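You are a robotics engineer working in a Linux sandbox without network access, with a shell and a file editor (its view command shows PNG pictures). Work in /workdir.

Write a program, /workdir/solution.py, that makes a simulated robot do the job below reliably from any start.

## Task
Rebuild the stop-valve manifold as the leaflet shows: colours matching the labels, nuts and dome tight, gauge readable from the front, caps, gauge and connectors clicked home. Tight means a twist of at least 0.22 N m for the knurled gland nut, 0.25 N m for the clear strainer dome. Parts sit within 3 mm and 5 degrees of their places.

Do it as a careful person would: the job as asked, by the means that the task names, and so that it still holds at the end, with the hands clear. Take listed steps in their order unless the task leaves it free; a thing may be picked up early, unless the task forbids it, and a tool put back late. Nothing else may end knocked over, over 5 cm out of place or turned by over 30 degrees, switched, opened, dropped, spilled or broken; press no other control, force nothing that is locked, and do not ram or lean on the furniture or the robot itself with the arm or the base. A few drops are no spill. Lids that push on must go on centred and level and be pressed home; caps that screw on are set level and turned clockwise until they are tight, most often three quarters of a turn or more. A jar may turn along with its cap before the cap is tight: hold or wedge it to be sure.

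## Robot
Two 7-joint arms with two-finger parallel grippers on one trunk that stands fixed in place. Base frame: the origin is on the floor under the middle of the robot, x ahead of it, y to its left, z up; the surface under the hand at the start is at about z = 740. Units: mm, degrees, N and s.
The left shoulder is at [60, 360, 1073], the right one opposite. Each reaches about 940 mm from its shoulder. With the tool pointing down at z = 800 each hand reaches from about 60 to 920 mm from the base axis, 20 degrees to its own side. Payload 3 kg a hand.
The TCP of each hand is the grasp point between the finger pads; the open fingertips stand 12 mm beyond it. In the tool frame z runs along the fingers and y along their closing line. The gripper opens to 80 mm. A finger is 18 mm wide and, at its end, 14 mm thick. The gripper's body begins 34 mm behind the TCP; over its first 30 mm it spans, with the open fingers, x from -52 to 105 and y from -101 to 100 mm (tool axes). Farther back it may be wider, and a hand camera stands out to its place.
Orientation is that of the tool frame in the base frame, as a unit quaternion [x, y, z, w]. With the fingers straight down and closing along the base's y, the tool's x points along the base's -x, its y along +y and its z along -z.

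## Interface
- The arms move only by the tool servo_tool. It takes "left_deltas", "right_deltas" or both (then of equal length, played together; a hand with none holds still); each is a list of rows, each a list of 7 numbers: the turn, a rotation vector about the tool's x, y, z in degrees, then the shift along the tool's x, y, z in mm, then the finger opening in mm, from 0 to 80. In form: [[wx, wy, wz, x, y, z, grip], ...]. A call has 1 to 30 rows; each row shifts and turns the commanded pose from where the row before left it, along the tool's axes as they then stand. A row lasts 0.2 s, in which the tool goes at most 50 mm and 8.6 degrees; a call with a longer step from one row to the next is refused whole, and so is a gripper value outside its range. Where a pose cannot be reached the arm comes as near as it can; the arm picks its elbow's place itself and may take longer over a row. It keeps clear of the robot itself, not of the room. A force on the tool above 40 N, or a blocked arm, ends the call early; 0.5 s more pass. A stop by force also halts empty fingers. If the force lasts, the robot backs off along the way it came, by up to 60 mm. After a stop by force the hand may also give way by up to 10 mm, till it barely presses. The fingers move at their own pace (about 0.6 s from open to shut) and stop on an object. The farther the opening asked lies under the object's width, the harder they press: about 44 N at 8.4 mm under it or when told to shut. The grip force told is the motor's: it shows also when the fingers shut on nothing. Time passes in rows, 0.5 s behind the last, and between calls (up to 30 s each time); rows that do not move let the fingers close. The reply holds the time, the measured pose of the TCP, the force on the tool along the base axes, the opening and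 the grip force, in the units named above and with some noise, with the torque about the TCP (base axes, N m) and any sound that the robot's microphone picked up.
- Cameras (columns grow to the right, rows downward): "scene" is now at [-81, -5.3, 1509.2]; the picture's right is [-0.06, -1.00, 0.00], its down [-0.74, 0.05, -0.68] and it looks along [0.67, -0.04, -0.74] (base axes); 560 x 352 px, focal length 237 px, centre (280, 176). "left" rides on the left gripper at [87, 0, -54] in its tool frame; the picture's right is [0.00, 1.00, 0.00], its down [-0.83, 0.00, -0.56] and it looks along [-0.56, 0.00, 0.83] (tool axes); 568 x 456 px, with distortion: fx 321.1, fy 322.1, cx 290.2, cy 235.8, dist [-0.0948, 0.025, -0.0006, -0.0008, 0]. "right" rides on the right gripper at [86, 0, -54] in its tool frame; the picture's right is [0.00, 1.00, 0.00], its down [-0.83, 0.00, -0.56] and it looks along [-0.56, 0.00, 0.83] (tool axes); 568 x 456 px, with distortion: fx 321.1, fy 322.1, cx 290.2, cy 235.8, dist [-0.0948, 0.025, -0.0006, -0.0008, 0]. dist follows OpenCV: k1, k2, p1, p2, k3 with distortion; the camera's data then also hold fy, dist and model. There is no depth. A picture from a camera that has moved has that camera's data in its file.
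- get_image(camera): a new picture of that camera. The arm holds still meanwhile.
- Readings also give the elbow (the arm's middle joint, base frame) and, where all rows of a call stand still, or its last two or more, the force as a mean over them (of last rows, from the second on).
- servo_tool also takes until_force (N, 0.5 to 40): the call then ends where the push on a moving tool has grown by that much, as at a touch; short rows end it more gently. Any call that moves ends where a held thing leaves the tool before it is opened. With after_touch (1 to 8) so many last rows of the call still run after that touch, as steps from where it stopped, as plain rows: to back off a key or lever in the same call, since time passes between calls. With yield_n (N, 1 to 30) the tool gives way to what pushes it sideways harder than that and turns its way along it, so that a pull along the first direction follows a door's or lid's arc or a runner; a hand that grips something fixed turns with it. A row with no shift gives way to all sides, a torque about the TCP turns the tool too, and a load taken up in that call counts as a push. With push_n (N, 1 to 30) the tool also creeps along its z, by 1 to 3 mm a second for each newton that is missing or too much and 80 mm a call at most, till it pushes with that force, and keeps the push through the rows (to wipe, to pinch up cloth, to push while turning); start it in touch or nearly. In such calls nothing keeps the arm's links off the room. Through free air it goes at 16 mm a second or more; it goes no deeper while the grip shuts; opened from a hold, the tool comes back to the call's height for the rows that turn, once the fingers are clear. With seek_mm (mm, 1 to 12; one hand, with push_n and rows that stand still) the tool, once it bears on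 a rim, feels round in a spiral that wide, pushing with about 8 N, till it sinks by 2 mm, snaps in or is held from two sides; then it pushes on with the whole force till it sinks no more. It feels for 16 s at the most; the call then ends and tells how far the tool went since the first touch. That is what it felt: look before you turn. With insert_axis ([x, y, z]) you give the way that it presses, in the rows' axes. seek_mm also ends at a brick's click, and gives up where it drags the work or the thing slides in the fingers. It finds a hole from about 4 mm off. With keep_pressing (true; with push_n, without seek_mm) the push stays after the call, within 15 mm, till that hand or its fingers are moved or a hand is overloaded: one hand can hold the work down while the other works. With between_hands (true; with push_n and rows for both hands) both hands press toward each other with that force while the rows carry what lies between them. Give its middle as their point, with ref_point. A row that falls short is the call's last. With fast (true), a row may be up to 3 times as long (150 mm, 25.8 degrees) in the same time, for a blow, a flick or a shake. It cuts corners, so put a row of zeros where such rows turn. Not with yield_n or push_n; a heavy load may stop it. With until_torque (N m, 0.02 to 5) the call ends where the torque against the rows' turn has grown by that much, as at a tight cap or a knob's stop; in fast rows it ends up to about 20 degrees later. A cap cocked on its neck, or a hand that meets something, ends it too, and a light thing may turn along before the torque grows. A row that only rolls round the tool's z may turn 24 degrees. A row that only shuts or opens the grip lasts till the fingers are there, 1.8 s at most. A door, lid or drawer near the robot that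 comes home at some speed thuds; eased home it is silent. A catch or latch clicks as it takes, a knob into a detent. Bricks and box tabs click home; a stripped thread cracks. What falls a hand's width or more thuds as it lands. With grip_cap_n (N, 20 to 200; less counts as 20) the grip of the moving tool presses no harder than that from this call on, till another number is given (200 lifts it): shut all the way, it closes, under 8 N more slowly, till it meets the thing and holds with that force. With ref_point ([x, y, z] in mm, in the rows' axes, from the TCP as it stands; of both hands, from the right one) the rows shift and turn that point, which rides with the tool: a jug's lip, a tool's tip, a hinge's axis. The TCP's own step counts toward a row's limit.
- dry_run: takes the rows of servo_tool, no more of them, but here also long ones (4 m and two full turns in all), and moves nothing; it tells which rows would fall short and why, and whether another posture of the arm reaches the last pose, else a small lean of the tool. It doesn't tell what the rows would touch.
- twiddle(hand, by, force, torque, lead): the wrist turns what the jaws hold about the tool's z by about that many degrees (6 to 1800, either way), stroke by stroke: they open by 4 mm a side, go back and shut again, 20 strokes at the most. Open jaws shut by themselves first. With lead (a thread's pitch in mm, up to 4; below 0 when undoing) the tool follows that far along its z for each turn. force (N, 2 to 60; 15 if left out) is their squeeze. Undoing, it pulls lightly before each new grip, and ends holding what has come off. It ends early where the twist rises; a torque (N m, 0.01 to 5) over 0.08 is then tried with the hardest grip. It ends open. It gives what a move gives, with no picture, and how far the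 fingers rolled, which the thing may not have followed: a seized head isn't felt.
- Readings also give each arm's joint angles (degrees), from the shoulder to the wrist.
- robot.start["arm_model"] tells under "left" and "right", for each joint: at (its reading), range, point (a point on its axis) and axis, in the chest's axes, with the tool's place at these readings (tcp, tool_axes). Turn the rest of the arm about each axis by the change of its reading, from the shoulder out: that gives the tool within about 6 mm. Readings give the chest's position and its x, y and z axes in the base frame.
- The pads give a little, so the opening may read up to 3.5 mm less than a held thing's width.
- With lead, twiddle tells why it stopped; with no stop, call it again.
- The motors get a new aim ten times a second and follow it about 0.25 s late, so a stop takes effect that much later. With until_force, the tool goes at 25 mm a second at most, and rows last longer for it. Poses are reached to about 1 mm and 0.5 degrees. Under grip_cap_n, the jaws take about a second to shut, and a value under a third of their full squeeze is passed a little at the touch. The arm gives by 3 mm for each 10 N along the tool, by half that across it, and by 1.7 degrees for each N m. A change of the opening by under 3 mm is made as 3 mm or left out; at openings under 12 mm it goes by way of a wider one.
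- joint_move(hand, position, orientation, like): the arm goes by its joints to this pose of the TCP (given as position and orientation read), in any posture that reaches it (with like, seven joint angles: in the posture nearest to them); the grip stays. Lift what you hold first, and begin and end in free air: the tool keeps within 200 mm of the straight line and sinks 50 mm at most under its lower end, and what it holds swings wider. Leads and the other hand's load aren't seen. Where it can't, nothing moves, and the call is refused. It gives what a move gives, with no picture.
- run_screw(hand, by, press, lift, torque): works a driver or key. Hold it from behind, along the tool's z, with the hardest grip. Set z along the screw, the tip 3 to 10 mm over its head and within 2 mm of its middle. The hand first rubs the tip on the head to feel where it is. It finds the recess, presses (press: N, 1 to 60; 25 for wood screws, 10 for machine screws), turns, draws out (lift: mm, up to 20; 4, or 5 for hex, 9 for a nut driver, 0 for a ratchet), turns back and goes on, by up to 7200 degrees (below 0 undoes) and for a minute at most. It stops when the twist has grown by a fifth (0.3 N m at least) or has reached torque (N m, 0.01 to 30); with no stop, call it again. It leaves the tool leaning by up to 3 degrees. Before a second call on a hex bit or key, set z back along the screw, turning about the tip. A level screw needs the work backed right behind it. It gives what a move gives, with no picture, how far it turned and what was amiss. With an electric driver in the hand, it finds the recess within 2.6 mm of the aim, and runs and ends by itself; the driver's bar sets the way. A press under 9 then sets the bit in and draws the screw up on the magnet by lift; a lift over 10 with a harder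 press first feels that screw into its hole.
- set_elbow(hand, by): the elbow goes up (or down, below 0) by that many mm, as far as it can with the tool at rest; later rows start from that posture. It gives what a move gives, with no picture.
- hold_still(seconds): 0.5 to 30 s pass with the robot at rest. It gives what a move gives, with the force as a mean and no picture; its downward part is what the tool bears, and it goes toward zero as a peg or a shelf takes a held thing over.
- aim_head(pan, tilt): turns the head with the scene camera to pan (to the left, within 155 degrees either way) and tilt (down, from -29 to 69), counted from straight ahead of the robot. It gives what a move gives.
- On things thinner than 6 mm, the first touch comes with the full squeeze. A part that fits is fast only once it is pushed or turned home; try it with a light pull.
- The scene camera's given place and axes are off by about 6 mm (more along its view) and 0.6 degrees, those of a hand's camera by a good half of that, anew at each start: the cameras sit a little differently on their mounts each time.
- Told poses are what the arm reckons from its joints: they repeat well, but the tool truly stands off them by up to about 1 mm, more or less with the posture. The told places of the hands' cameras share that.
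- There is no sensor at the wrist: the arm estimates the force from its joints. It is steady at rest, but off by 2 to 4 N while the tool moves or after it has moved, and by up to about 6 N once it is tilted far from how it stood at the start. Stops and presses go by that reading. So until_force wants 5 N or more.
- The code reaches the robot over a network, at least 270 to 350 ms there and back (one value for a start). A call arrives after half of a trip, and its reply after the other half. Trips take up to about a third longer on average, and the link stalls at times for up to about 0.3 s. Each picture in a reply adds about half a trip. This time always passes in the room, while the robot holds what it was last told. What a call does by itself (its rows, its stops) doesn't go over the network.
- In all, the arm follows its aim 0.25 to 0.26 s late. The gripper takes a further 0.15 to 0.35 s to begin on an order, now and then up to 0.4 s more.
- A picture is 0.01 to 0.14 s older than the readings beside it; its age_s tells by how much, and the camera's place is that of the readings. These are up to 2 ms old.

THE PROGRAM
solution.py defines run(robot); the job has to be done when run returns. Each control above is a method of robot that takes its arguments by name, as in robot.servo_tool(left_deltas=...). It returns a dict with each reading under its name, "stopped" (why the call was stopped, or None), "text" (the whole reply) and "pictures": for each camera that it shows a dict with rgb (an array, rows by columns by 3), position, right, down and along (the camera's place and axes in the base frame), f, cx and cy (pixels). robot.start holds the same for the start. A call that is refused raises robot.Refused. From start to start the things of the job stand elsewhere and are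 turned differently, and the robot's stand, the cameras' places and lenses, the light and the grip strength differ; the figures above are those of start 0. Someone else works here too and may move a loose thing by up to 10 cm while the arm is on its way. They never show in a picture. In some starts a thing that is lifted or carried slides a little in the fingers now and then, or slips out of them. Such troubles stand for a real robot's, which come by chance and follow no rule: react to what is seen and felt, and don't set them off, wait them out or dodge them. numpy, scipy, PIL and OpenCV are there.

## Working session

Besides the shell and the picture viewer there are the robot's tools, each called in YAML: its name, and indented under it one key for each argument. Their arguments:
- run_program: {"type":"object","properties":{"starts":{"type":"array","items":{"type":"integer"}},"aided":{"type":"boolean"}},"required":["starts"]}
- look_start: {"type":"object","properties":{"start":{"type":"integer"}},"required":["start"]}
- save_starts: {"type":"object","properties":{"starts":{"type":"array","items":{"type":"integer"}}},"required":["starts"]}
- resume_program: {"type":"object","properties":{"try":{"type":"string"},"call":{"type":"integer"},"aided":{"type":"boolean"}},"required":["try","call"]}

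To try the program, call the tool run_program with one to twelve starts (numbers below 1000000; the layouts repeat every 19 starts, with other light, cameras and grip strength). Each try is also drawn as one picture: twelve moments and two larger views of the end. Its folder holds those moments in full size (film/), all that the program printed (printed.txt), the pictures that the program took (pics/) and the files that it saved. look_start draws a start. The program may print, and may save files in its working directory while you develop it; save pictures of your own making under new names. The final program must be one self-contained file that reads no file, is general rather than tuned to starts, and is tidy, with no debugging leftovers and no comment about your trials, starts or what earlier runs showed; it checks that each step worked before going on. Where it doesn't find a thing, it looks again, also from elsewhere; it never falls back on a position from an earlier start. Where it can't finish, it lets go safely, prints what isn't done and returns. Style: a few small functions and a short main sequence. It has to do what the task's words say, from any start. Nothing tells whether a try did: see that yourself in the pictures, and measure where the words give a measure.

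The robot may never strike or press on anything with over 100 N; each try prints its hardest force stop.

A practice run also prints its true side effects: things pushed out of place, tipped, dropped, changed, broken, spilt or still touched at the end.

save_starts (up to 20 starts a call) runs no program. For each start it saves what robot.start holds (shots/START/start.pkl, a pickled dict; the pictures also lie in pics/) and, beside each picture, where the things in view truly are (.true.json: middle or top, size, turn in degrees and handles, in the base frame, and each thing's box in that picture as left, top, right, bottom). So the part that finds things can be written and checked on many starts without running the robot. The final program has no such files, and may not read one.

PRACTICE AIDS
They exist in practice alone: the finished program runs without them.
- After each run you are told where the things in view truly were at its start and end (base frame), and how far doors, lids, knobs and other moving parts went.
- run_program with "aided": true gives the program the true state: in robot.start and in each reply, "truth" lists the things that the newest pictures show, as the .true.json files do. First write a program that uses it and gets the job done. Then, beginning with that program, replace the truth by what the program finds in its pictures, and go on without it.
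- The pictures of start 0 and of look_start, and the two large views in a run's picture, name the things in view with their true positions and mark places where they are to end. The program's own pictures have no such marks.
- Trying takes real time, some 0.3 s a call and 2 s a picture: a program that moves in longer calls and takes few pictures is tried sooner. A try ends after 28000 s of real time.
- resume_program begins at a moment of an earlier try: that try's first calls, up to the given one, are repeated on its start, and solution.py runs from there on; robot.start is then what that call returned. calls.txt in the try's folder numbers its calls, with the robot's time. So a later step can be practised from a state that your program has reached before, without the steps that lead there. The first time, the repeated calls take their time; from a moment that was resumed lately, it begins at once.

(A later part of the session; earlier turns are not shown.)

```bash
cd /workdir && cat src/d_match.py src/d_search.py src/e_room.py
```

```text
# ---------------------------------------------------------------- finding things in pictures

def edge_pixels(view, body, pose):
    """The body's outline in a view: its points in the body's axes, their pixels and their normals there."""
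    points, tangents = outline(body, pose.local(view.pos))
    pixels = view.project(pose.apply(points))
    return points, pixels, unit(view.project(pose.apply(points + 0.1 * tangents)) - pixels)[:, ::-1] * [1, -1]


def share(samples, prior):
    """The mean, for each shift, of the values in pairs of weighted values and weights; it is low if they are few."""
    values, weights = np.concatenate(samples, -1).sum(-1)
    return np.maximum(values + prior, 0) / (weights + 10)


def tints(views, body, pose, shifts=np.zeros((1, 3))):
    """How well, up to 1, the views show each of the body's colours at each shift of its pose."""
    colours = {}
    for view in views:
        for colour, spots in skin(body, pose.local(view.pos)).items():
            pixels = view.shifted_pixels(pose.apply(spots), shifts)
            seen = sample(view.mask, pixels)
            colours.setdefault(colour, []).append([likeness(sample(view.shades, pixels), colour) * seen, seen])
    return np.array([share(samples, 3) for samples in colours.values()])


def rate(views, body, pose, shifts=np.zeros((1, 3))):
    """How well, up to 1, the views' edges and colours agree with the body at each shift of its pose."""
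    edges, colours = [], tints(views, body, pose, shifts)
    for view in views:
        points, _, normals = edge_pixels(view, body, pose)
        pixels = view.shifted_pixels(pose.apply(points), shifts)
        doubled = np.c_[normals[:, 0] ** 2 - normals[:, 1] ** 2, 2 * normals.prod(1)]
        edges.append([np.sum(sample(view.edges, pixels) * doubled, -1), sample(view.mask, pixels)])
    return share(edges, 0) * colours.prod(0) ** (0.5 / len(colours))


def edge_offsets(view, pixels, normals, reach):
    """How far along each normal the nearest strong edge lies, and how much that is worth."""
    steps = np.arange(-reach - 1, reach + 1.01, 0.25)
    profile = sample(view.tones, pixels[:, None] + normals[:, None] * steps[:, None])
    rise = norm(profile[:, 4:] - profile[:, :-4], axis=-1)
    peak = np.argmax(rise * np.exp(-0.5 * (steps[2:-2] / reach) ** 2), 1)
    rise = rise * (np.abs(np.arange(rise.shape[1]) - peak[:, None]) <= 5)
    strength = rise.max(1)
    mass = np.maximum(rise - 0.7 * strength[:, None], 1e-9)
    worth = strength ** 2 / (strength ** 2 + 0.03 ** 2) * (sample(view.mask, pixels) > 0.99)
    return mass @ steps[2:-2] / mass.sum(1), worth


def exactness(views, body, pose):
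    """The share of the body's outline that lies on the views' edges to within about half a pixel."""
    offsets, worth = np.hstack([edge_offsets(view, *edge_pixels(view, body, pose)[1:], 3) for view in views])
    return np.average(np.exp(-2 * offsets ** 2), weights=worth + 1e-6)


def refine(views, body, pose, ways, reaches):
    """Lays the body's outline on the views' edges. Ways are rows of shift and turn, as large as is likely."""
    pivot, spent = shell(body, 6).mean(0), np.zeros(len(ways))
    for reach in reaches:
        slopes, measures = [], []
        for view in views:
            points, pixels, normals = edge_pixels(view, body, pose)
            measures.append(edge_offsets(view, pixels, normals, reach))
            slopes.append([np.sum((view.project(pose.moved(0.01 * way, pivot).apply(points)) - pixels) * normals, 1)
                           for way in ways])
        slopes, (offsets, worth) = 100 * np.hstack(slopes), np.hstack(measures)
        step = np.zeros(len(ways))
        for scale in np.geomspace(reach, 0.6, 5):
            weighted = slopes * worth / (1 + ((offsets - step @ slopes) / scale) ** 2)
            step = np.linalg.solve(weighted @ slopes.T + 2 * np.eye(len(step)), weighted @ offsets - 2 * spent)
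        pose, spent = pose.moved(step @ ways, pivot), spent + step
    return pose


def freedoms(shifts, turns=(0, 0, 0)):
    ways = np.diag([*shifts, *turns]).astype(float)
    return ways[ways.any(1)]


def settle(views, body, pose, ways, span=4.5, reaches=(3, 2, 1.5)):
    """The best pose of the body within a span of the given one, and its rating."""
    shifts = ground((-span, span, -span, span), 1.0, 0).reshape(-1, 3)
    pose = refine(views, body, pose.shifted(shifts[rate(views, body, pose, shifts).argmax()]), ways, reaches)
    return pose, rate(views, body, pose)[0]


def best_views(views, point, count=6):
    around = point + ground((-30, 30, -30, 30), 20, 0)
    return sorted(views, key=lambda view: -sample(view.mask, view.project(around)).mean() ** 3
                  * view.faces(point) / norm(view.pos - point))[:count]


def read_dial(views, pose):
    """The gauge's pose, turned so that its x points to the top of the dial: by the needle, then by opposite ticks."""
    angles, radii = np.radians(np.arange(0, 360, 0.5)), np.arange(3, 17, 0.5)
    spots = pose.apply([GAUGE.body[-1].at(angles, radius, GAUGE.height) for radius in radii])
    darkness = 0
    for view in views:
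        pixels = view.project(spots)
        grey = sample(view.tones[..., 0], pixels)
        dark = np.clip(1 - grey / ndimage.maximum_filter1d(grey, 81, mode="wrap"), 0, 0.3) * sample(view.mask, pixels)
        darkness = darkness + ndimage.gaussian_filter1d(np.sqrt(dark), 4, mode="wrap")
    zeros = darkness[radii <= 14].mean(0).argmax() + np.arange(-16, 17)
    ticks = (zeros[:, None] - 45 * np.r_[0:5, 8:13]) % len(angles)
    zero = zeros[darkness[radii > 14].mean(0)[ticks].sum(1).argmax()]
    return Pose(pose.pos, pose.rot @ turn([0, 0, zero / 2 - 135]))


def plainness(views, pose, top):
    """How bright the middle of a cap's top is against its rim: about 1, far less at a hole, 0.7 if it is not seen."""
    spots = pose.apply([top.at(np.arange(12) * np.pi / 6, radius, top.top) for radius in (1.5, 6.5)])
    seen = [sample(view.tones[..., 0], view.project(spots)).mean(1)
            for view in views if unit(pose.local(view.pos))[2] > 0.25]
    return np.divide(*sum(seen)) if seen else 0.7


def read_labels(views, manifold):
    """The colours of the three labels, from the first valve on."""
    def match(colour, valve):
        spots = manifold.apply(ground((-90, -78, valve[1] - 20, valve[1] + 20), 2, 8))
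        return sum(likeness(sample(view.shades, view.project(spots)), colour).mean()
                   for view in best_views(views, spots[0, 0]))
    return max(itertools.permutations(("red", "blue", "green")), key=lambda colours: sum(map(match, colours, VALVES)))


class Focus:
    """Many views laid over each other on level planes: each plane shows sharply what lies at its height."""
    LAYER = 4.0

    def __init__(self, views, area=AREA, earlier=()):
        self.views, self.area, self.earlier, self.planes = views, area, earlier, {}

    def overlay(self, views, layer):
        coarse, total = ground(self.area, 5 * CELL, TABLE + layer * self.LAYER), 1e-6
        for view in views:
            weight = np.clip(unit(view.pos - coarse)[..., 2:], 0, 1) ** 6 * view.faces(coarse)[..., None]
            fine = cv2.resize(np.float32(np.dstack([view.project(coarse), weight])), None, fx=5, fy=5)
            seen = cv2.remap(view.masked, fine[..., :2].copy(), None, cv2.INTER_LINEAR)
            total = total + seen * fine[..., 2:] / np.float32([*view.white, 255])
        balanced = total[..., :3] / total[..., 3:]
        return edges_of(tones_of(balanced), total[..., 3] > 0.01), shades_of(balanced)

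    def plane(self, layer):
        """The edges of a plane, less those that the earlier views show, and its shades."""
        if layer not in self.planes:
            edges, shades = self.overlay(self.views, layer)
            self.planes[layer] = edges - self.overlay(self.earlier, layer)[0] if self.earlier else edges, shades
        return self.planes[layer]

    def gather(self, points, maps):
        """The mean, for each cell as the origin, of what maps(layer, index) holds at the points."""
        cells = np.round((points - TABLE * UP) / (-CELL, -CELL, self.LAYER)).astype(int)
        return sum(np.roll(maps(layer, i), (x, y), (0, 1)) for i, (x, y, layer) in enumerate(cells)) / len(cells)

    def scores(self, body, pose, colour_map):
        """How well the body, seen from above, fits when its pose is shifted to each cell."""
        eye = pose.local(pose.pos + 1e4 * UP)
        points, tangents = outline(body, eye)
        x, y, _ = (tangents @ pose.rot.T).T
        weights = np.maximum(tangents[:, 2], max(abs(pose.rot[2, 2]), 1 / len(body)))  # rims seen edge-on are faint
        doubled = np.float32([x * x - y * y, -2 * x * y] * weights / weights.mean()).T
        edges = self.gather(pose.apply(points), lambda layer, i: cv2.transform(self.plane(layer)[0], doubled[i:i + 1]))
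        colours = [self.gather(pose.apply(spots), lambda layer, _: colour_map(layer, colour))
                   for colour, spots in skin(body, eye).items()]
        return np.maximum(edges, 0) * np.prod(colours, 0) ** (0.5 / len(colours))

    def proposals(self, body, poses, count, floors=None):
        """The likeliest places of a body, each in the best of the poses (over the origin) that lie on the floors."""
        cells = ground(self.area, CELL, 0)
        colour_map = lru_cache(40)(lambda layer, colour: likeness(self.plane(layer)[1], colour))
        best = choice = 0
        for index, pose in enumerate(poses):
            scores = self.scores(body, pose, colour_map)
            if floors is not None:
                low, high = (floor[cells_of(cells)].T - pose.apply(shell(body, 6))[:, 2].min() for floor in floors)
                scores *= (low < 5) & (high > -5)
            best, choice = np.maximum(best, scores), np.where(scores > best, index, choice)
        peaks = np.argwhere(best == cv2.dilate(best, np.ones((11, 11))))
        peaks = peaks[np.argsort(-best[tuple(peaks.T)])[:count]]
        return [poses[choice[i, j]].shifted(cells[i, j]) for i, j in peaks]


# ---------------------------------------------------------------- room to move

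def cells_of(points, cell=CELL):
    """The indices of the points in a map of the area."""
    counts = np.subtract(AREA[1::2], AREA[::2]) // cell
    return tuple(np.clip((points[..., :2] - AREA[::2]) // cell, 0, counts - 1).astype(int).T)


def disc(radius):
    return cv2.getStructuringElement(cv2.MORPH_ELLIPSE, (2 * int(np.ceil(radius / CELL)) + 1,) * 2)


def stereo_points(first, second):
    """What two views taken side by side both see, matched in their pictures of the table's plane."""
    a, b = sorted((first, second), key=lambda view: view.pos[1])
    step = 1.5
    grid = ground((a.pos[0] - 10, a.pos[0] + 900, a.pos[1] - 700, a.pos[1] + 520), step, TABLE)
    pixels = a.project(grid), b.project(grid)
    matcher = cv2.StereoSGBM_create(-8, 112, 5, P1=600, P2=3600, disp12MaxDiff=1, uniquenessRatio=8,
                                    speckleWindowSize=80, speckleRange=1, mode=cv2.STEREO_SGBM_MODE_SGBM_3WAY)
    shift = matcher.compute(sample(a.rgb, pixels[0]), sample(b.rgb, pixels[1])) / 16
    columns = np.clip(np.arange(shift.shape[1]) - np.round(shift).astype(int), 0, shift.shape[1] - 1)
    good = (shift > -8) & (sample(a.mask, pixels[0]) * np.take_along_axis(sample(b.mask, pixels[1]), columns, 1) > 0.99)
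    share = shift[good] * step / (shift[good] * step + b.pos[1] - a.pos[1])
    return grid[good] + share[:, None] * (a.pos - grid[good])


def relief(views):
    """The height of everything in the area; zero where it was not seen."""
    maps = []
    for first, second in zip(views, views[1:]):
        if abs(first.pos[0] - second.pos[0]) < 10 and 40 < abs(first.pos[1] - second.pos[1]) < 100:
            points = stereo_points(first, second)
            maps.append(np.zeros(ground(AREA, 2 * CELL, 0).shape[:2], np.float32))
            np.maximum.at(maps[-1], cells_of(points, 2 * CELL), points[:, 2])
    maps = np.sort(maps, 0)[::-1]
    heights = np.take_along_axis(maps, np.maximum(1, ((maps > 0).sum(0) - 1) // 2)[None], 0)[0]
    return cv2.resize(cv2.medianBlur(heights, 3), None, fx=2, fy=2, interpolation=cv2.INTER_NEAREST)


def mosaic(views, points):
    """How white the views show points, up to about 1."""
    total = 1e-9
    for view in views:
        weight = view.faces(points) * (300 / norm(points - view.pos, axis=-1)) ** 4
        total = total + sample(view.masked, view.project(points)) * weight[..., None] / [*view.white, 255]
    return total[..., :3].min(-1) / total[..., 3]


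def leaflets(views, nearest):
    """The height map of the leaflets that lean back behind the work: white paper that is sharp on a leaning plane."""
    slope, feet = np.tan(np.radians(30)), nearest + np.arange(0, 81, 3)
    rise, y, _ = np.moveaxis(ground((30, 140, *AREA[2:]), CELL, 0), -1, 0)
    greys = [mosaic(views, np.dstack([foot + slope * rise, y, TABLE + rise])) for foot in feet]
    white = ndimage.grey_closing(np.percentile(greys, 75, axis=1), (1, 11))
    paper = white > np.percentile(white, [10, 60]).mean()
    sharp = ndimage.uniform_filter1d(np.square(np.diff(greys, axis=1)).sum(1), 31)
    best = ndimage.median_filter(filled(sharp.argmax(0), ndimage.binary_erosion(paper.all(0), iterations=8)), 31)
    heights = np.minimum(ground(AREA, CELL, 0)[..., 0] - feet[best], 290 * slope) / slope
    return np.float32((TABLE + heights) * (heights > 0) * paper[best, np.arange(len(best))])


def filled(values, known):
    """The values, each unknown one replaced by the nearest that is known."""
    return values[tuple(ndimage.distance_transform_edt(~known, return_distances=False, return_indices=True))]


def painted(clouds):
    """The height map of clouds of points."""
    heights = np.zeros(ground(AREA, CELL, 0).shape[:2], np.float32)
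    for points in clouds:
        np.maximum.at(heights, cells_of(points), points[:, 2])
    return heights


@cache
def hand_points(opening):
    """Points on the gripper and its camera, in the tool's axes."""
    finger = np.concatenate([box((-9, 0, -5.5), (9, 14, 11.5), 4), box((-9, 8, -14), (9, 20, -7), 4),
                             box((-9, 14, -34), (9, 26, -17), 4)]) + (0, opening / 2, 0)
    return np.concatenate([finger, finger * (1, -1, 1), box((-21, -102, -115), (21, 102, -34), 7),
                           box((-52, -14, -82), (-27, 14, -45), 7), box((74, -14, -83), (110, 14, -50), 7),
                           box((21, -14, -115), (95, 14, -70), 9)])


class Space:
    """Tells how near points come to the measured things and to the scenery, whose heights tend to read high."""
    COSTS = {14: 0, 8: 0.5, 4: 1.5, 2: 4, 0: 7}

    def __init__(self, things, scenery):
        self.things, self.heights = things, np.maximum(things, scenery)
        self.solid, self.core = cv2.dilate(things, disc(2)), cv2.erode(scenery, disc(2))
        self.maps = {margin: cv2.dilate(self.heights, disc(margin)) + margin for margin in self.COSTS}

    def overlap(self, points, floor=TABLE):
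        """How far the points have to rise to be just clear of the measured things and a floor."""
        return np.max(np.maximum(self.solid[cells_of(points)], floor) + 1.5 - points[:, 2])

    def crowding(self, points):
        """Zero with room to spare, more with less, infinite in touch."""
        if self.overlap(points) > 0:
            return np.inf
        cells, heights = cells_of(points), points[:, 2]
        for margin, cost in self.COSTS.items():
            depth = np.max(self.maps[margin][cells] - heights)
            if depth < 0:
                return cost
        if depth > 15:
            depth = 6 + max(0, np.max(self.core[cells] - heights))
        return 8 + depth if depth < 21 else np.inf

    def hides(self, point, eye):
        ray = np.linspace(point, eye, 30)[4:]
        return np.any(self.heights[cells_of(ray)] > ray[:, 2])

    def shortfall(self, points):
        """How far the points have to rise to have room to spare, also over a part that stands where none is known."""
        return np.max(np.maximum(self.maps[14][cells_of(points)], TABLE + 66) - points[:, 2])
```

```bash
cd /workdir && cat src/f_arm.py src/g_plan.py
```

```text
# ---------------------------------------------------------------- arms
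# A station is a pose of the tool: x, y, z, yaw, tilt, bank. Its yaw is not wrapped, so the wrist stays in its range.

class Trouble(Exception):
    """A step did not work."""


class Stuck(Trouble):
    """A step did not work, and trying again will not help."""


def tool_at(station):
    return Pose(station[:3], attitude(*station[3:]))


def station_at(point, yaw=0.0, tilt=0.0, bank=0.0):
    return np.array([*point, yaw, tilt, bank], float)


def raised(station, rise):
    return station + (0, 0, rise, 0, 0, 0)


def slant(tilt, bank):
    """What it costs that the tool is not upright."""
    return abs(tilt) / 12 + abs(bank) / 3


def between(start, goal, stride):
    count = int(max(norm((goal - start)[:3]) / stride, norm((goal - start)[3:]) / 7.5)) + 1
    return np.linspace(start, goal, count + 1)[1:]


class Arm:
    STILL = [0] * 6
    BALL = np.array([attitude(yaw, tilt)[:, 2] for tilt in (12, 32, 52, 75) for yaw in range(tilt, 360 + tilt, 30)])

    def __init__(self, robot, hand):
        self.robot, self.hand, self.side = robot, hand, 1 if hand == "left" else -1
        self.shoulder = np.array([60, 360 * self.side, 1073])
        self.rest = station_at((380, 540 * self.side, 1060))
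        self.opening, self.mount, self.white, self.clicked = 80.0, np.zeros(6), None, False
        self.load = self.grasp = self.held = None
        self.goal, self.shunned = self.rest, np.zeros((0, 6))
        self.read(robot.start)

    def read(self, reply):
        self.tool = Pose(np.array(reply[f"{self.hand}_position"], float),
                         Rotation.from_quat(reply[f"{self.hand}_orientation"]).as_matrix())
        self.gap, self.joints = reply[f"{self.hand}_finger_gap"], reply[f"{self.hand}_joint angles"]
        middle, rot = self.middle_yaw(self.tool.pos), self.tool.rot
        self.station = station_at(self.tool.pos, middle + wrap(heading(-rot[:, 0]) - middle),
                                  np.degrees(np.arcsin(-rot[2, 0])), heading(-rot[2, :0:-1]))
        if self.load:
            self.load.pose = self.tool.outer(self.held)
            if "left the tool" in (reply["stopped"] or "") or self.gap < 2:
                self.load = None
                raise Trouble("it slipped out of the fingers")

    def call(self, control, **options):
        try:
            reply = getattr(self.robot, control)(**options)
        except self.robot.Refused as refusal:
            raise Trouble(f"{control} was refused: {refusal}")
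        self.clicked |= any(line.startswith("heard") and ("snap" in line or "click" in line)
                            for line in reply["text"].splitlines())
        return reply

    def servo(self, rows, **options):
        """Plays rows of turn and shift; returns why it stopped short, if it did."""
        reply = self.call("servo_tool", **{f"{self.hand}_deltas": [[*map(float, row), self.opening] for row in rows]},
                          **options)
        self.read(reply)
        return reply["stopped"]

    def follow(self, stations, **options):
        tools = [self.tool, *map(tool_at, stations)]
        steps = [before.inner(after) for before, after in zip(tools, tools[1:])]
        rows = [[*Rotation.from_matrix(step.rot).as_rotvec(degrees=True), *step.pos] for step in steps]
        return self.servo(rows + [self.STILL], **options)

    def go(self, goal, stride=45.0, within=2.0, **options):
        """Goes straight to a station; returns why it stopped short, if it did."""
        for _ in range(3 + len(between(self.station, goal, stride)) // 29):
            stopped = self.follow(between(self.station, goal, stride)[:29], **options)
            if stopped or norm((self.station - goal) * (1, 1, 1, 1.5, 1.5, 1.5)) < within:
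                return stopped
        return "out of reach"

    def move(self, goal, stride=45.0, within=2.0, **options):
        stopped = self.go(goal, stride, within, **options)
        if stopped:
            raise Trouble(f"the {self.hand} arm stopped: {stopped}")

    def sink(self, station, force):
        """Goes down slowly till it pushes with a force; it aims past the station, as the arm gives up and outward."""
        goal = raised(station, -1 - 0.7 * force)
        goal[:2] += 0.1 * (force - 6) * unit((self.shoulder - goal[:3])[:2])
        self.follow(between(self.station, goal, max(1.4, norm(self.station - goal) / 28)), until_force=force)

    def roll(self, yaw, lead=0.0, **options):
        """Turns the upright tool about its own axis to a yaw, following a thread's lead."""
        angle = self.station[3] - yaw
        count = int(abs(angle) / 22.5) + 1
        return self.servo([np.array([0, 0, 1, 0, 0, lead / 360]) * angle / count] * count, **options)

    def grip(self, opening):
        if opening != self.opening:
            self.opening, self.load = float(opening), None
            self.servo([self.STILL])

    def resists(self):
        """Whether the held part stays where it is under a light pull."""
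        return bool(self.go(raised(self.station, 14), 1.5, until_force=9))

    def release(self):
        if self.opening == 0 and self.gap > 2:
            self.grip(self.gap + 10)

    def withdraw(self):
        self.release()
        self.go(raised(self.station, 55), 20, within=12)

    def look(self):
        picture = self.call("get_image", camera=self.hand)["pictures"][self.hand]
        return View(picture, self.tool, self.gap, self.mount, self.white)

    @property
    def twisted(self):
        """Whether the elbow has wandered far from its place on top."""
        return abs(self.joints[2]) > 55

    def untwist(self):
        self.read(self.call("joint_move", hand=self.hand, position=self.rest[:3].tolist(), orientation=[0, 1, 0, 0],
                            like=[0, 0, 0, 120, 0, 60, 0]))

    def middle_yaw(self, point):
        return heading(point[:3] - self.shoulder) - 45 * self.side

    def yaws(self, point, first=0.0, period=15):
        """The yaws, a period apart, that the wrist can take at a point."""
        middle = self.middle_yaw(point)
        yaws = middle + wrap(np.arange(first, first + 359, period) - middle)
        return yaws[np.abs(yaws - middle) < 152]

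    def limb(self, tool):
        """The last joint, the wrist and the way from there to the elbow, with the elbow on top."""
        along = tool.rot[:, 2]
        last = tool.pos - 207 * along
        out = last - self.shoulder
        wrist = last - 88 * unit(out - along * (out @ along))
        span, back = norm(self.shoulder - wrist), unit(self.shoulder - wrist)
        bend = np.arccos(min(1, (392 ** 2 + span ** 2 - 326 ** 2) / (2 * 392 * span)))
        return last, wrist, np.cos(bend) * back + np.sin(bend) * unit(UP - back * back[2])

    def slack(self, station):
        """How many millimetres or degrees the arm is from the ends of its reach and the wrist's ranges."""
        tool = tool_at(station)
        last, wrist, forearm = self.limb(tool)
        span, back, inward = norm(wrist - self.shoulder), unit(forearm + 0.21 * UP), unit(wrist - last)
        bend = heading((-back @ tool.rot[:, 2], back @ inward))
        spin = heading((back + max(0, 0.35 - back @ inward) * inward) @ tool.rot)
        nominal = self.middle_yaw(station) - station[3]
        roll = nominal + wrap(-spin - 45 * self.side - nominal)
        return min(719 - span, span - 230, 280 + self.side * station[1], 154 - abs(roll), bend + 8)

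    def clouds(self, station, opening):
        """Points on the hand, and points on the underside of the wrist and the forearm."""
        tool = tool_at(station)
        last, wrist, forearm = self.limb(tool)
        across = unit(np.array([forearm[1], -forearm[0], 0]))
        balls = [(tool.apply((0, 0, -z)), 46) for z in (130, 160, 185)] + [((last + wrist) / 2, 54), (last, 54)]
        balls += [(wrist + side * across + far * forearm, 54) for side in (-50, 0, 50) for far in (0, 50, 100, 150)]
        return tool.apply(hand_points(opening)), np.concatenate([at + radius * self.BALL for at, radius in balls])

    def points(self, station, opening):
        return np.concatenate(self.clouds(station, opening))

    def strain(self, station, opening, space):
        """What a station costs: little when it is upright, well within reach, clear of things and free of troubles."""
        slack = min(self.slack(station), self.slack(raised(station, 60)))
        if slack < 1:
            return np.inf
        twist = wrap(station[3] - heading(station[:3] - self.shoulder))
        troubles = np.exp(-np.square((self.shunned - station) / (50, 50, 1000, 25, 12, 12)).sum(1)).sum()
        return (sum(map(space.crowding, self.clouds(station, opening))) + 8 * troubles
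                + slant(*station[4:]) + 12 / (slack + 2) + abs(twist) / 150)

    def route(self, goal):
        """Stations that lead to the goal; a strained arm draws in and rights the hand before it turns it."""
        enough = min(20, self.slack(self.station), self.slack(goal)) - 1
        if min(map(self.slack, between(self.station, goal, 30))) > enough:
            return np.array([self.station, goal])
        drawn = [station_at(end[:3], end[3]) for end in (self.station, goal)]
        for end in drawn:
            reach = (end[:3] - self.shoulder)[:2]
            end[:2] = self.shoulder[:2] + unit(reach) * min(norm(reach), 590)
        return np.array([self.station, *drawn, goal])

    def travel(self, goal, space):
        """Rises, crosses clear of everything, and comes down on the goal."""
        self.goal, route = goal, self.route(goal)
        load = self.held.apply(shell(self.load.kind.body, 6)) if self.load else np.zeros((0, 3))
        stations = [route[0], *np.concatenate([between(a, b, 12) for a, b in zip(route, route[1:])])]
        clouds = [np.r_[self.points(station, round(self.gap)), tool_at(station).apply(load)] for station in stations]
        height = max(station[2] + space.shortfall(cloud) for station, cloud in zip(stations, clouds))
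        route[:, 2] = np.maximum(route[:, 2], height)
        for station in (*route, goal):
            if norm(station - self.station) > 3:
                self.move(station, 25 if self.load else 45, within=8)

    def viewpoints(self, point, space):
        """Stations, spread round a point, from which the camera looks down on it."""
        stations = []
        for yaw in self.middle_yaw(point) + np.arange(-130, 131, 32.5):
            for slope in (15, 28, 42):
                rot = attitude(yaw, slope - 34)
                station = station_at(point - rot @ (MOUNT_PLACE + 250 * MOUNT_TURN[:, 2]), yaw, slope - 34)
                if self.slack(station) > 8 and space.crowding(self.points(station, 80)) == 0:
                    stations.append(station)
                    break
        return stations[::(1 + (len(stations) > 4)) * (1 if self.station[3] < self.middle_yaw(point) else -1)]


# ---------------------------------------------------------------- loose parts

@dataclass(eq=False)
class Part:
    kind: Kind
    pose: Pose
    lost: bool = False      # it may not be where its pose says
    square: bool = True     # it is known to stand plumb
    searches: int = 0       # since it was last in a hand

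    SEARCHES = 6

    def points(self, spacing=1.4):
        return self.pose.apply(shell(self.kind.body, spacing))

    @property
    def middle(self):
        return self.pose.apply(self.kind.middle)

    @property
    def level(self):
        """Whether it stands on its foot or on its head."""
        return abs(self.pose.lean - 90) > 84

    @property
    def sunk(self):
        """Whether it stands in a hole of the rack or the manifold."""
        return self.kind.tall and not self.kind.screws and self.pose.lean < 12 and self.pose.pos[2] > TABLE + 3

    @property
    def visible(self):
        """Its body, without the foot that a hole hides; of the clear dome on its side, just the outline."""
        if self.kind == DOME and abs(self.pose.lean - 90) < 50:
            return LYING_DOME
        return self.kind.body + hiding([Ring(-1, 14, 40, 0, "brass")] * int(self.sunk))

    def observed(self, views, span=4.5, reaches=(3, 2, 1.5)):
        """The part as it lies in views, and how well it fits them."""
        kind, pose, shifts = self.kind, self.pose, (8, 8, (3 - self.square) * (len(views) > 1 and self.kind != DOME))
        if not self.square:
            pose, rating = settle(views, self.visible, pose, freedoms(shifts, (8, 8, 8)), span, reaches)
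        if self.square or 90 - abs(pose.lean - 90) < (2.5 if kind.tall else 6):
            ways = freedoms(shifts, (0, 0, 10 * (kind == WHEEL)))
            pose, rating = settle(views, self.visible, pose.plumbed(), ways, span, reaches)
        return replace(self, pose=pose).oriented(views), rating

    def oriented(self, views):
        """The part turned, where its outline does not tell: the right way up, and the gauge as its dial shows."""
        kind, pose = self.kind, self.pose
        over = pose.moved(np.r_[0, 0, 0, 180 * pose.rot[:, 0]], kind.middle)
        if kind.hollow:
            pose = max(pose, over, key=lambda pose: plainness(views, pose, kind.body[-1]))
        if kind.reversible and pose.lean > 110:
            pose = over
        return replace(self, pose=read_dial(views, pose) if kind == GAUGE and pose.lean < 15 else pose)


def standing(kind):
    """The poses, over the origin, in which a part stands on the table or in a rack."""
    foot = TABLE + (7 if kind in (GAUGE, CONNECTOR) else 0)
    return [Pose(foot * UP, turn([0, 0, yaw])) for yaw in ((0, 15, 30) if kind == WHEEL else (0,))]


def fallen(kind):
    """Groups of poses, over the origin, in which a part may rest on the table, the plate, the rack or the casting."""
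    groups = [[pose.rot for pose in standing(kind)]] + [[turn([0, 180, 0])]] * (not kind.reversible)
    span = 90 if kind == DOME else 180  # the lying dome looks nearly square
    for lean in (60, 90) if kind == GAUGE else (90,):
        groups += [[turn([0, 0, first + yaw]) @ turn([0, lean, 0]) for yaw in range(0, span, 18)]
                   for first in range(0, 180 if kind.reversible else 360, span)]
    points = shell(kind.body, 6)
    return [[Pose((TABLE + floor + 0.5 - np.min(points @ rot[2])) * UP - rot @ kind.middle * (1, 1, 0), rot)
             for rot in rots for floor in (0, 8, 21, 46)] for rots in groups]


def cocked(views, seat):
    """The likeliest pose of a ring that lies or hangs on its neck's rim or sticks under it, and its rating."""
    guesses = [(SEAL.body + hiding([Ring(-20, SEAL.travel - rise, 18, 0, "brass")]),
                seat.outer(Pose(turn([0, 0, yaw]) @ (shift, 0, rise), turn([0, 0, yaw]) @ turn([0, lean, 0]))))
               for lean, shift, rise in ((0, 4, 19), (10, 0, 10), (17, 0.5, 13.5), (31, 2, 14))
               for yaw in range(0, 360, 30)]
    body, pose = max(guesses, key=lambda guess: rate(views, *guess)[0])
    return settle(views, body, pose, freedoms((3, 3, 2), (8, 8, 0)), 2.5)


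# ---------------------------------------------------------------- choosing how to take and set down a part

@dataclass
class Grasp:
    arm: Arm
    yaw: float
    tilt: float
    bank: float
    height: float           # of the pads' middle on the part
    width: float
    wall: float = 0.0       # how far the pads are off the part's axis, along their closing line
    aside: float = 0.0      # and across that line
    endwise: bool = False   # they take a lying part by its two ends
    lowest: float = 0.0     # the height under which the tool would touch something

    PLAY = 11

    @property
    def opening(self):
        return self.width + self.PLAY

    def above(self, part):
        """How far the pads are above the axis, so as not to enter the hole in a part that they take by its ends."""
        return self.endwise * max(0, part.kind.body[0].inner - 4)

    def station(self, part):
        skew = 0 if part.level or self.endwise else wrap(heading(part.pose.rot[:, 2]) - self.yaw, 180)
        yaw = self.yaw + np.clip(skew, -15, 15)
        ahead, across, _ = attitude(yaw, 0).T
        x, y, z = (part.pose.apply(self.height * UP) + self.wall * across + self.aside * ahead
                   + self.above(part) * UP - 3 * attitude(yaw, self.tilt, self.bank)[:, 2])
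        return station_at((x, y, max(z, self.lowest)), yaw, self.tilt, self.bank)

    def held(self, part, station=None):
        """The part's pose to the tool once the fingers, shut at a station, have squared and centred it."""
        held = tool_at((self.station(part) if station is None else station)[:5]).inner(part.pose)
        return held.shifted((0, -self.wall - held.apply(self.height * UP)[1], 0))

    def cover(self, part):
        """How much of the part's length lies between the pads; nothing if the part would meet the palm."""
        held, body = self.held(part), part.kind.body
        heights = np.arange(0, part.kind.height, 0.5)
        gripped = np.any([(heights > ring.bottom) & (heights < ring.top)
                          for ring in body if self.wall or self.endwise or abs(2 * ring.outer - self.width) < 3], 0)
        x, _, z = (held.apply(heights[gripped, None] * UP) + self.above(part) * attitude(0, self.tilt)[2]).T
        return np.sum((np.abs(x) < 8) & (np.abs(z - 3) < 8.5)) / 2 * (held.apply(shell(body, 6))[:, 2].min() > -31)


@dataclass
class Move:
    """Taking a part to its seat, or first to a clearing."""
    cost: float = np.inf
    part: Part = None
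    grasp: Grasp = None
    direct: bool = False

    @property
    def awkward(self):
        return self.cost > 20


def holds(arm, part, tilt, bank):
    """The ways in which the fingers could close on a part at a tilt and a bank, each with a toll."""
    kind, axis = part.kind, heading(part.pose.rot[:, 2])
    yaws = arm.yaws(part.middle) if part.level else arm.yaws(part.middle, axis, 180)
    asides = (0, 5 * np.sign(tilt)) if abs(tilt) > 25 and part.level else (0,)
    for yaw, grip, wall, aside in itertools.product(yaws, kind.grips, {kind.wall, -kind.wall}, asides):
        yield abs(aside) / 3 + kind.grips.index(grip), Grasp(arm, yaw, tilt, bank, *grip, wall, aside)
    if abs(part.pose.lean - 90) < 10 and not bank:
        for skew, aside in ((0, 0), (0, 5), (0, -5), (10, 0), (-10, 0)):
            for yaw in arm.yaws(part.middle, axis + 90 + skew, 180):
                yield bool(skew or aside), Grasp(arm, yaw, tilt, 0, kind.height / 2, kind.height, 0, aside, True)


def grasps(arm, part, tilt, bank, space):
    """The ways in which an arm can take a part at a tilt and a bank, each with its cost."""
    floor = max(TABLE, part.points(6)[:, 2].min() - 1)
    for toll, grasp in holds(arm, part, tilt, bank):
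        station = grasp.station(part)
        if arm.slack(station) > 1:
            grasp.lowest = station[2] + space.overlap(tool_at(station).apply(hand_points(grasp.opening)), floor) + 1
            cover = grasp.cover(part)
            strain = arm.strain(grasp.station(part), grasp.opening, space) if cover >= 3 else np.inf
            if strain < np.inf:
                blind = space.hides(part.middle, tool_at(raised(station, 30)).apply(MOUNT_PLACE))
                yield strain + 6 / cover + toll + 6 * blind, grasp


def holding(held, foot, yaw):
    """The station that stands a part, held in this pose to the tool, upright on a point."""
    tilt = heading(-held.rot[::-2, 2])
    return station_at(foot - attitude(yaw, tilt) @ held.pos, yaw, tilt)


def cheapest(options):
    """The pair of cost and choice with the least cost; no choice if none is feasible."""
    return min([(np.inf, None), *options], key=lambda option: option[0])


def seating(grasp, kind, held, seat, space):
    """The cheapest yaw at which to bring a held part to its seat, with its cost."""
    arm, foot = grasp.arm, seat.pos + 22 * bool(kind.wall) * UP
    spin = heading(tool_at(holding(held, foot, 0)).outer(held).rot[:, 0])
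    yaws = arm.yaws(foot, heading(seat.rot[:, 0]) - spin, kind.period) if kind.period else arm.yaws(foot)
    return cheapest((arm.strain(holding(held, foot, yaw), grasp.opening, space), yaw) for yaw in yaws)


def restings(grasp, kind, held, spots, space, limit=np.inf):
    """The stations at which a held part can be let go on the table, each with its cost; upright is cheapest."""
    arm, upright = grasp.arm, 90 if grasp.endwise else holding(held, UP, 0)[4]
    for lean, ease in itertools.product((0, -90, 90, 180), (0, 6, 12)):
        tilt = wrap(upright + lean) - ease * np.sign(wrap(upright + lean))
        heights = attitude(0, tilt)[2]
        depth = -np.min(held.apply(shell(kind.body, 3)) @ heights)
        drop = max(0, 2 - np.min(hand_points(grasp.opening) @ heights) - depth)
        toll = (abs(lean) + ease + drop ** 2 / 2) / 3
        needless = ease and (abs(tilt) < 20 or kind.tall and not lean)
        if not -61 < tilt < 41 or drop > 14 or toll + 1 > limit or needless:
            continue
        for spot in spots:
            for yaw in arm.yaws(spot, period=30):
                aside = attitude(yaw, tilt) @ held.apply(kind.middle) * (1, 1, 0)
                station = station_at(spot - aside + (depth + drop) * UP, yaw, tilt)
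                cost = arm.strain(station, grasp.opening, space) + toll
                if abs(lean) == 90 and cost < np.inf:
                    cost += arm.strain(station_at(spot + 28 * UP, yaw, -55 if lean < 0 else 35), grasp.opening, space)
                yield cost, station


def best_move(bench, part, seat, best, ignoring=()):
    """The cheapest move of a part toward a seat (or aside, without one), unless the best so far is cheaper."""
    kind, space, spots = part.kind, bench.space(part, *ignoring), bench.clearings(part)
    plain = [Grasp(arm, 0, 0, 0, *kind.grips[0], kind.wall) for arm in bench.arms if seat]
    least = min([12] + [seating(grasp, replace(kind, period=0), grasp.held(Part(kind, seat)), seat, space)[0]
                        for grasp in plain])
    for tilt, bank in sorted(itertools.product(range(-60, 41, 5), (0, -18, 18)), key=lambda pair: slant(*pair)):
        if slant(tilt, bank) + least > best.cost:
            break
        fitting = tilt == 0 if kind.screws or kind.wall else -26 < tilt < 21
        direct = seat and part.pose.lean < 6 and fitting and not bank
        options = [option for arm in bench.arms for option in grasps(arm, part, tilt, bank, space)]
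        for cost, grasp in sorted(options, key=lambda option: option[0]):
            held, detour = grasp.held(part), least + 6
            rest = seating(grasp, kind, held, seat, space)[0] if direct and cost + least < best.cost else np.inf
            detour += cheapest(restings(grasp, kind, held, spots, space, min(rest, best.cost - cost) - detour))[0]
            if cost + min(rest, detour) < best.cost:
                best = Move(cost + min(rest, detour), part, grasp, rest <= detour)
    return best


def plan(bench, parts, port):
    """The cheapest move toward a port of any of the parts, or of a neighbour that makes that move awkward."""
    best = Move()
    for part in parts:
        best = best_move(bench, part, bench.seat(part.kind, port), best)
    for part in parts if best.awkward else ():
        near = [other for other in bench.known() if other is not part and norm(other.middle - part.middle) < 150]
        ideal = best_move(bench, part, bench.seat(part.kind, port), Move(best.cost - 5), near) if near else Move()
        if ideal.part:
            hand = ideal.grasp.arm.points(ideal.grasp.station(part), ideal.grasp.opening)
            aside = best_move(bench, min(near, key=lambda other: cdist(hand, other.points(6)).min()), None, Move(35))
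            best = aside if aside.part else best
    return best


def raking(bench, part):
    """The cheapest way to hook the shut, slanting fingers into the ring and draw it back: start and end, or None."""
    space, options = bench.space(part), []
    for arm, tilt, length in itertools.product(bench.arms, (-45, -30), (35, 50, 70)):
        for yaw in arm.yaws(part.middle):
            hooks = [Grasp(arm, yaw, tilt, 0, 15.2, -Grasp.PLAY, aside=-way) for way in (4, length / 2, length)]
            cost = sum(arm.strain(hook.station(part), 0, space) for hook in hooks)
            options.append((cost - length / 10, hooks[::2]))
    return cheapest(options)[1]
```

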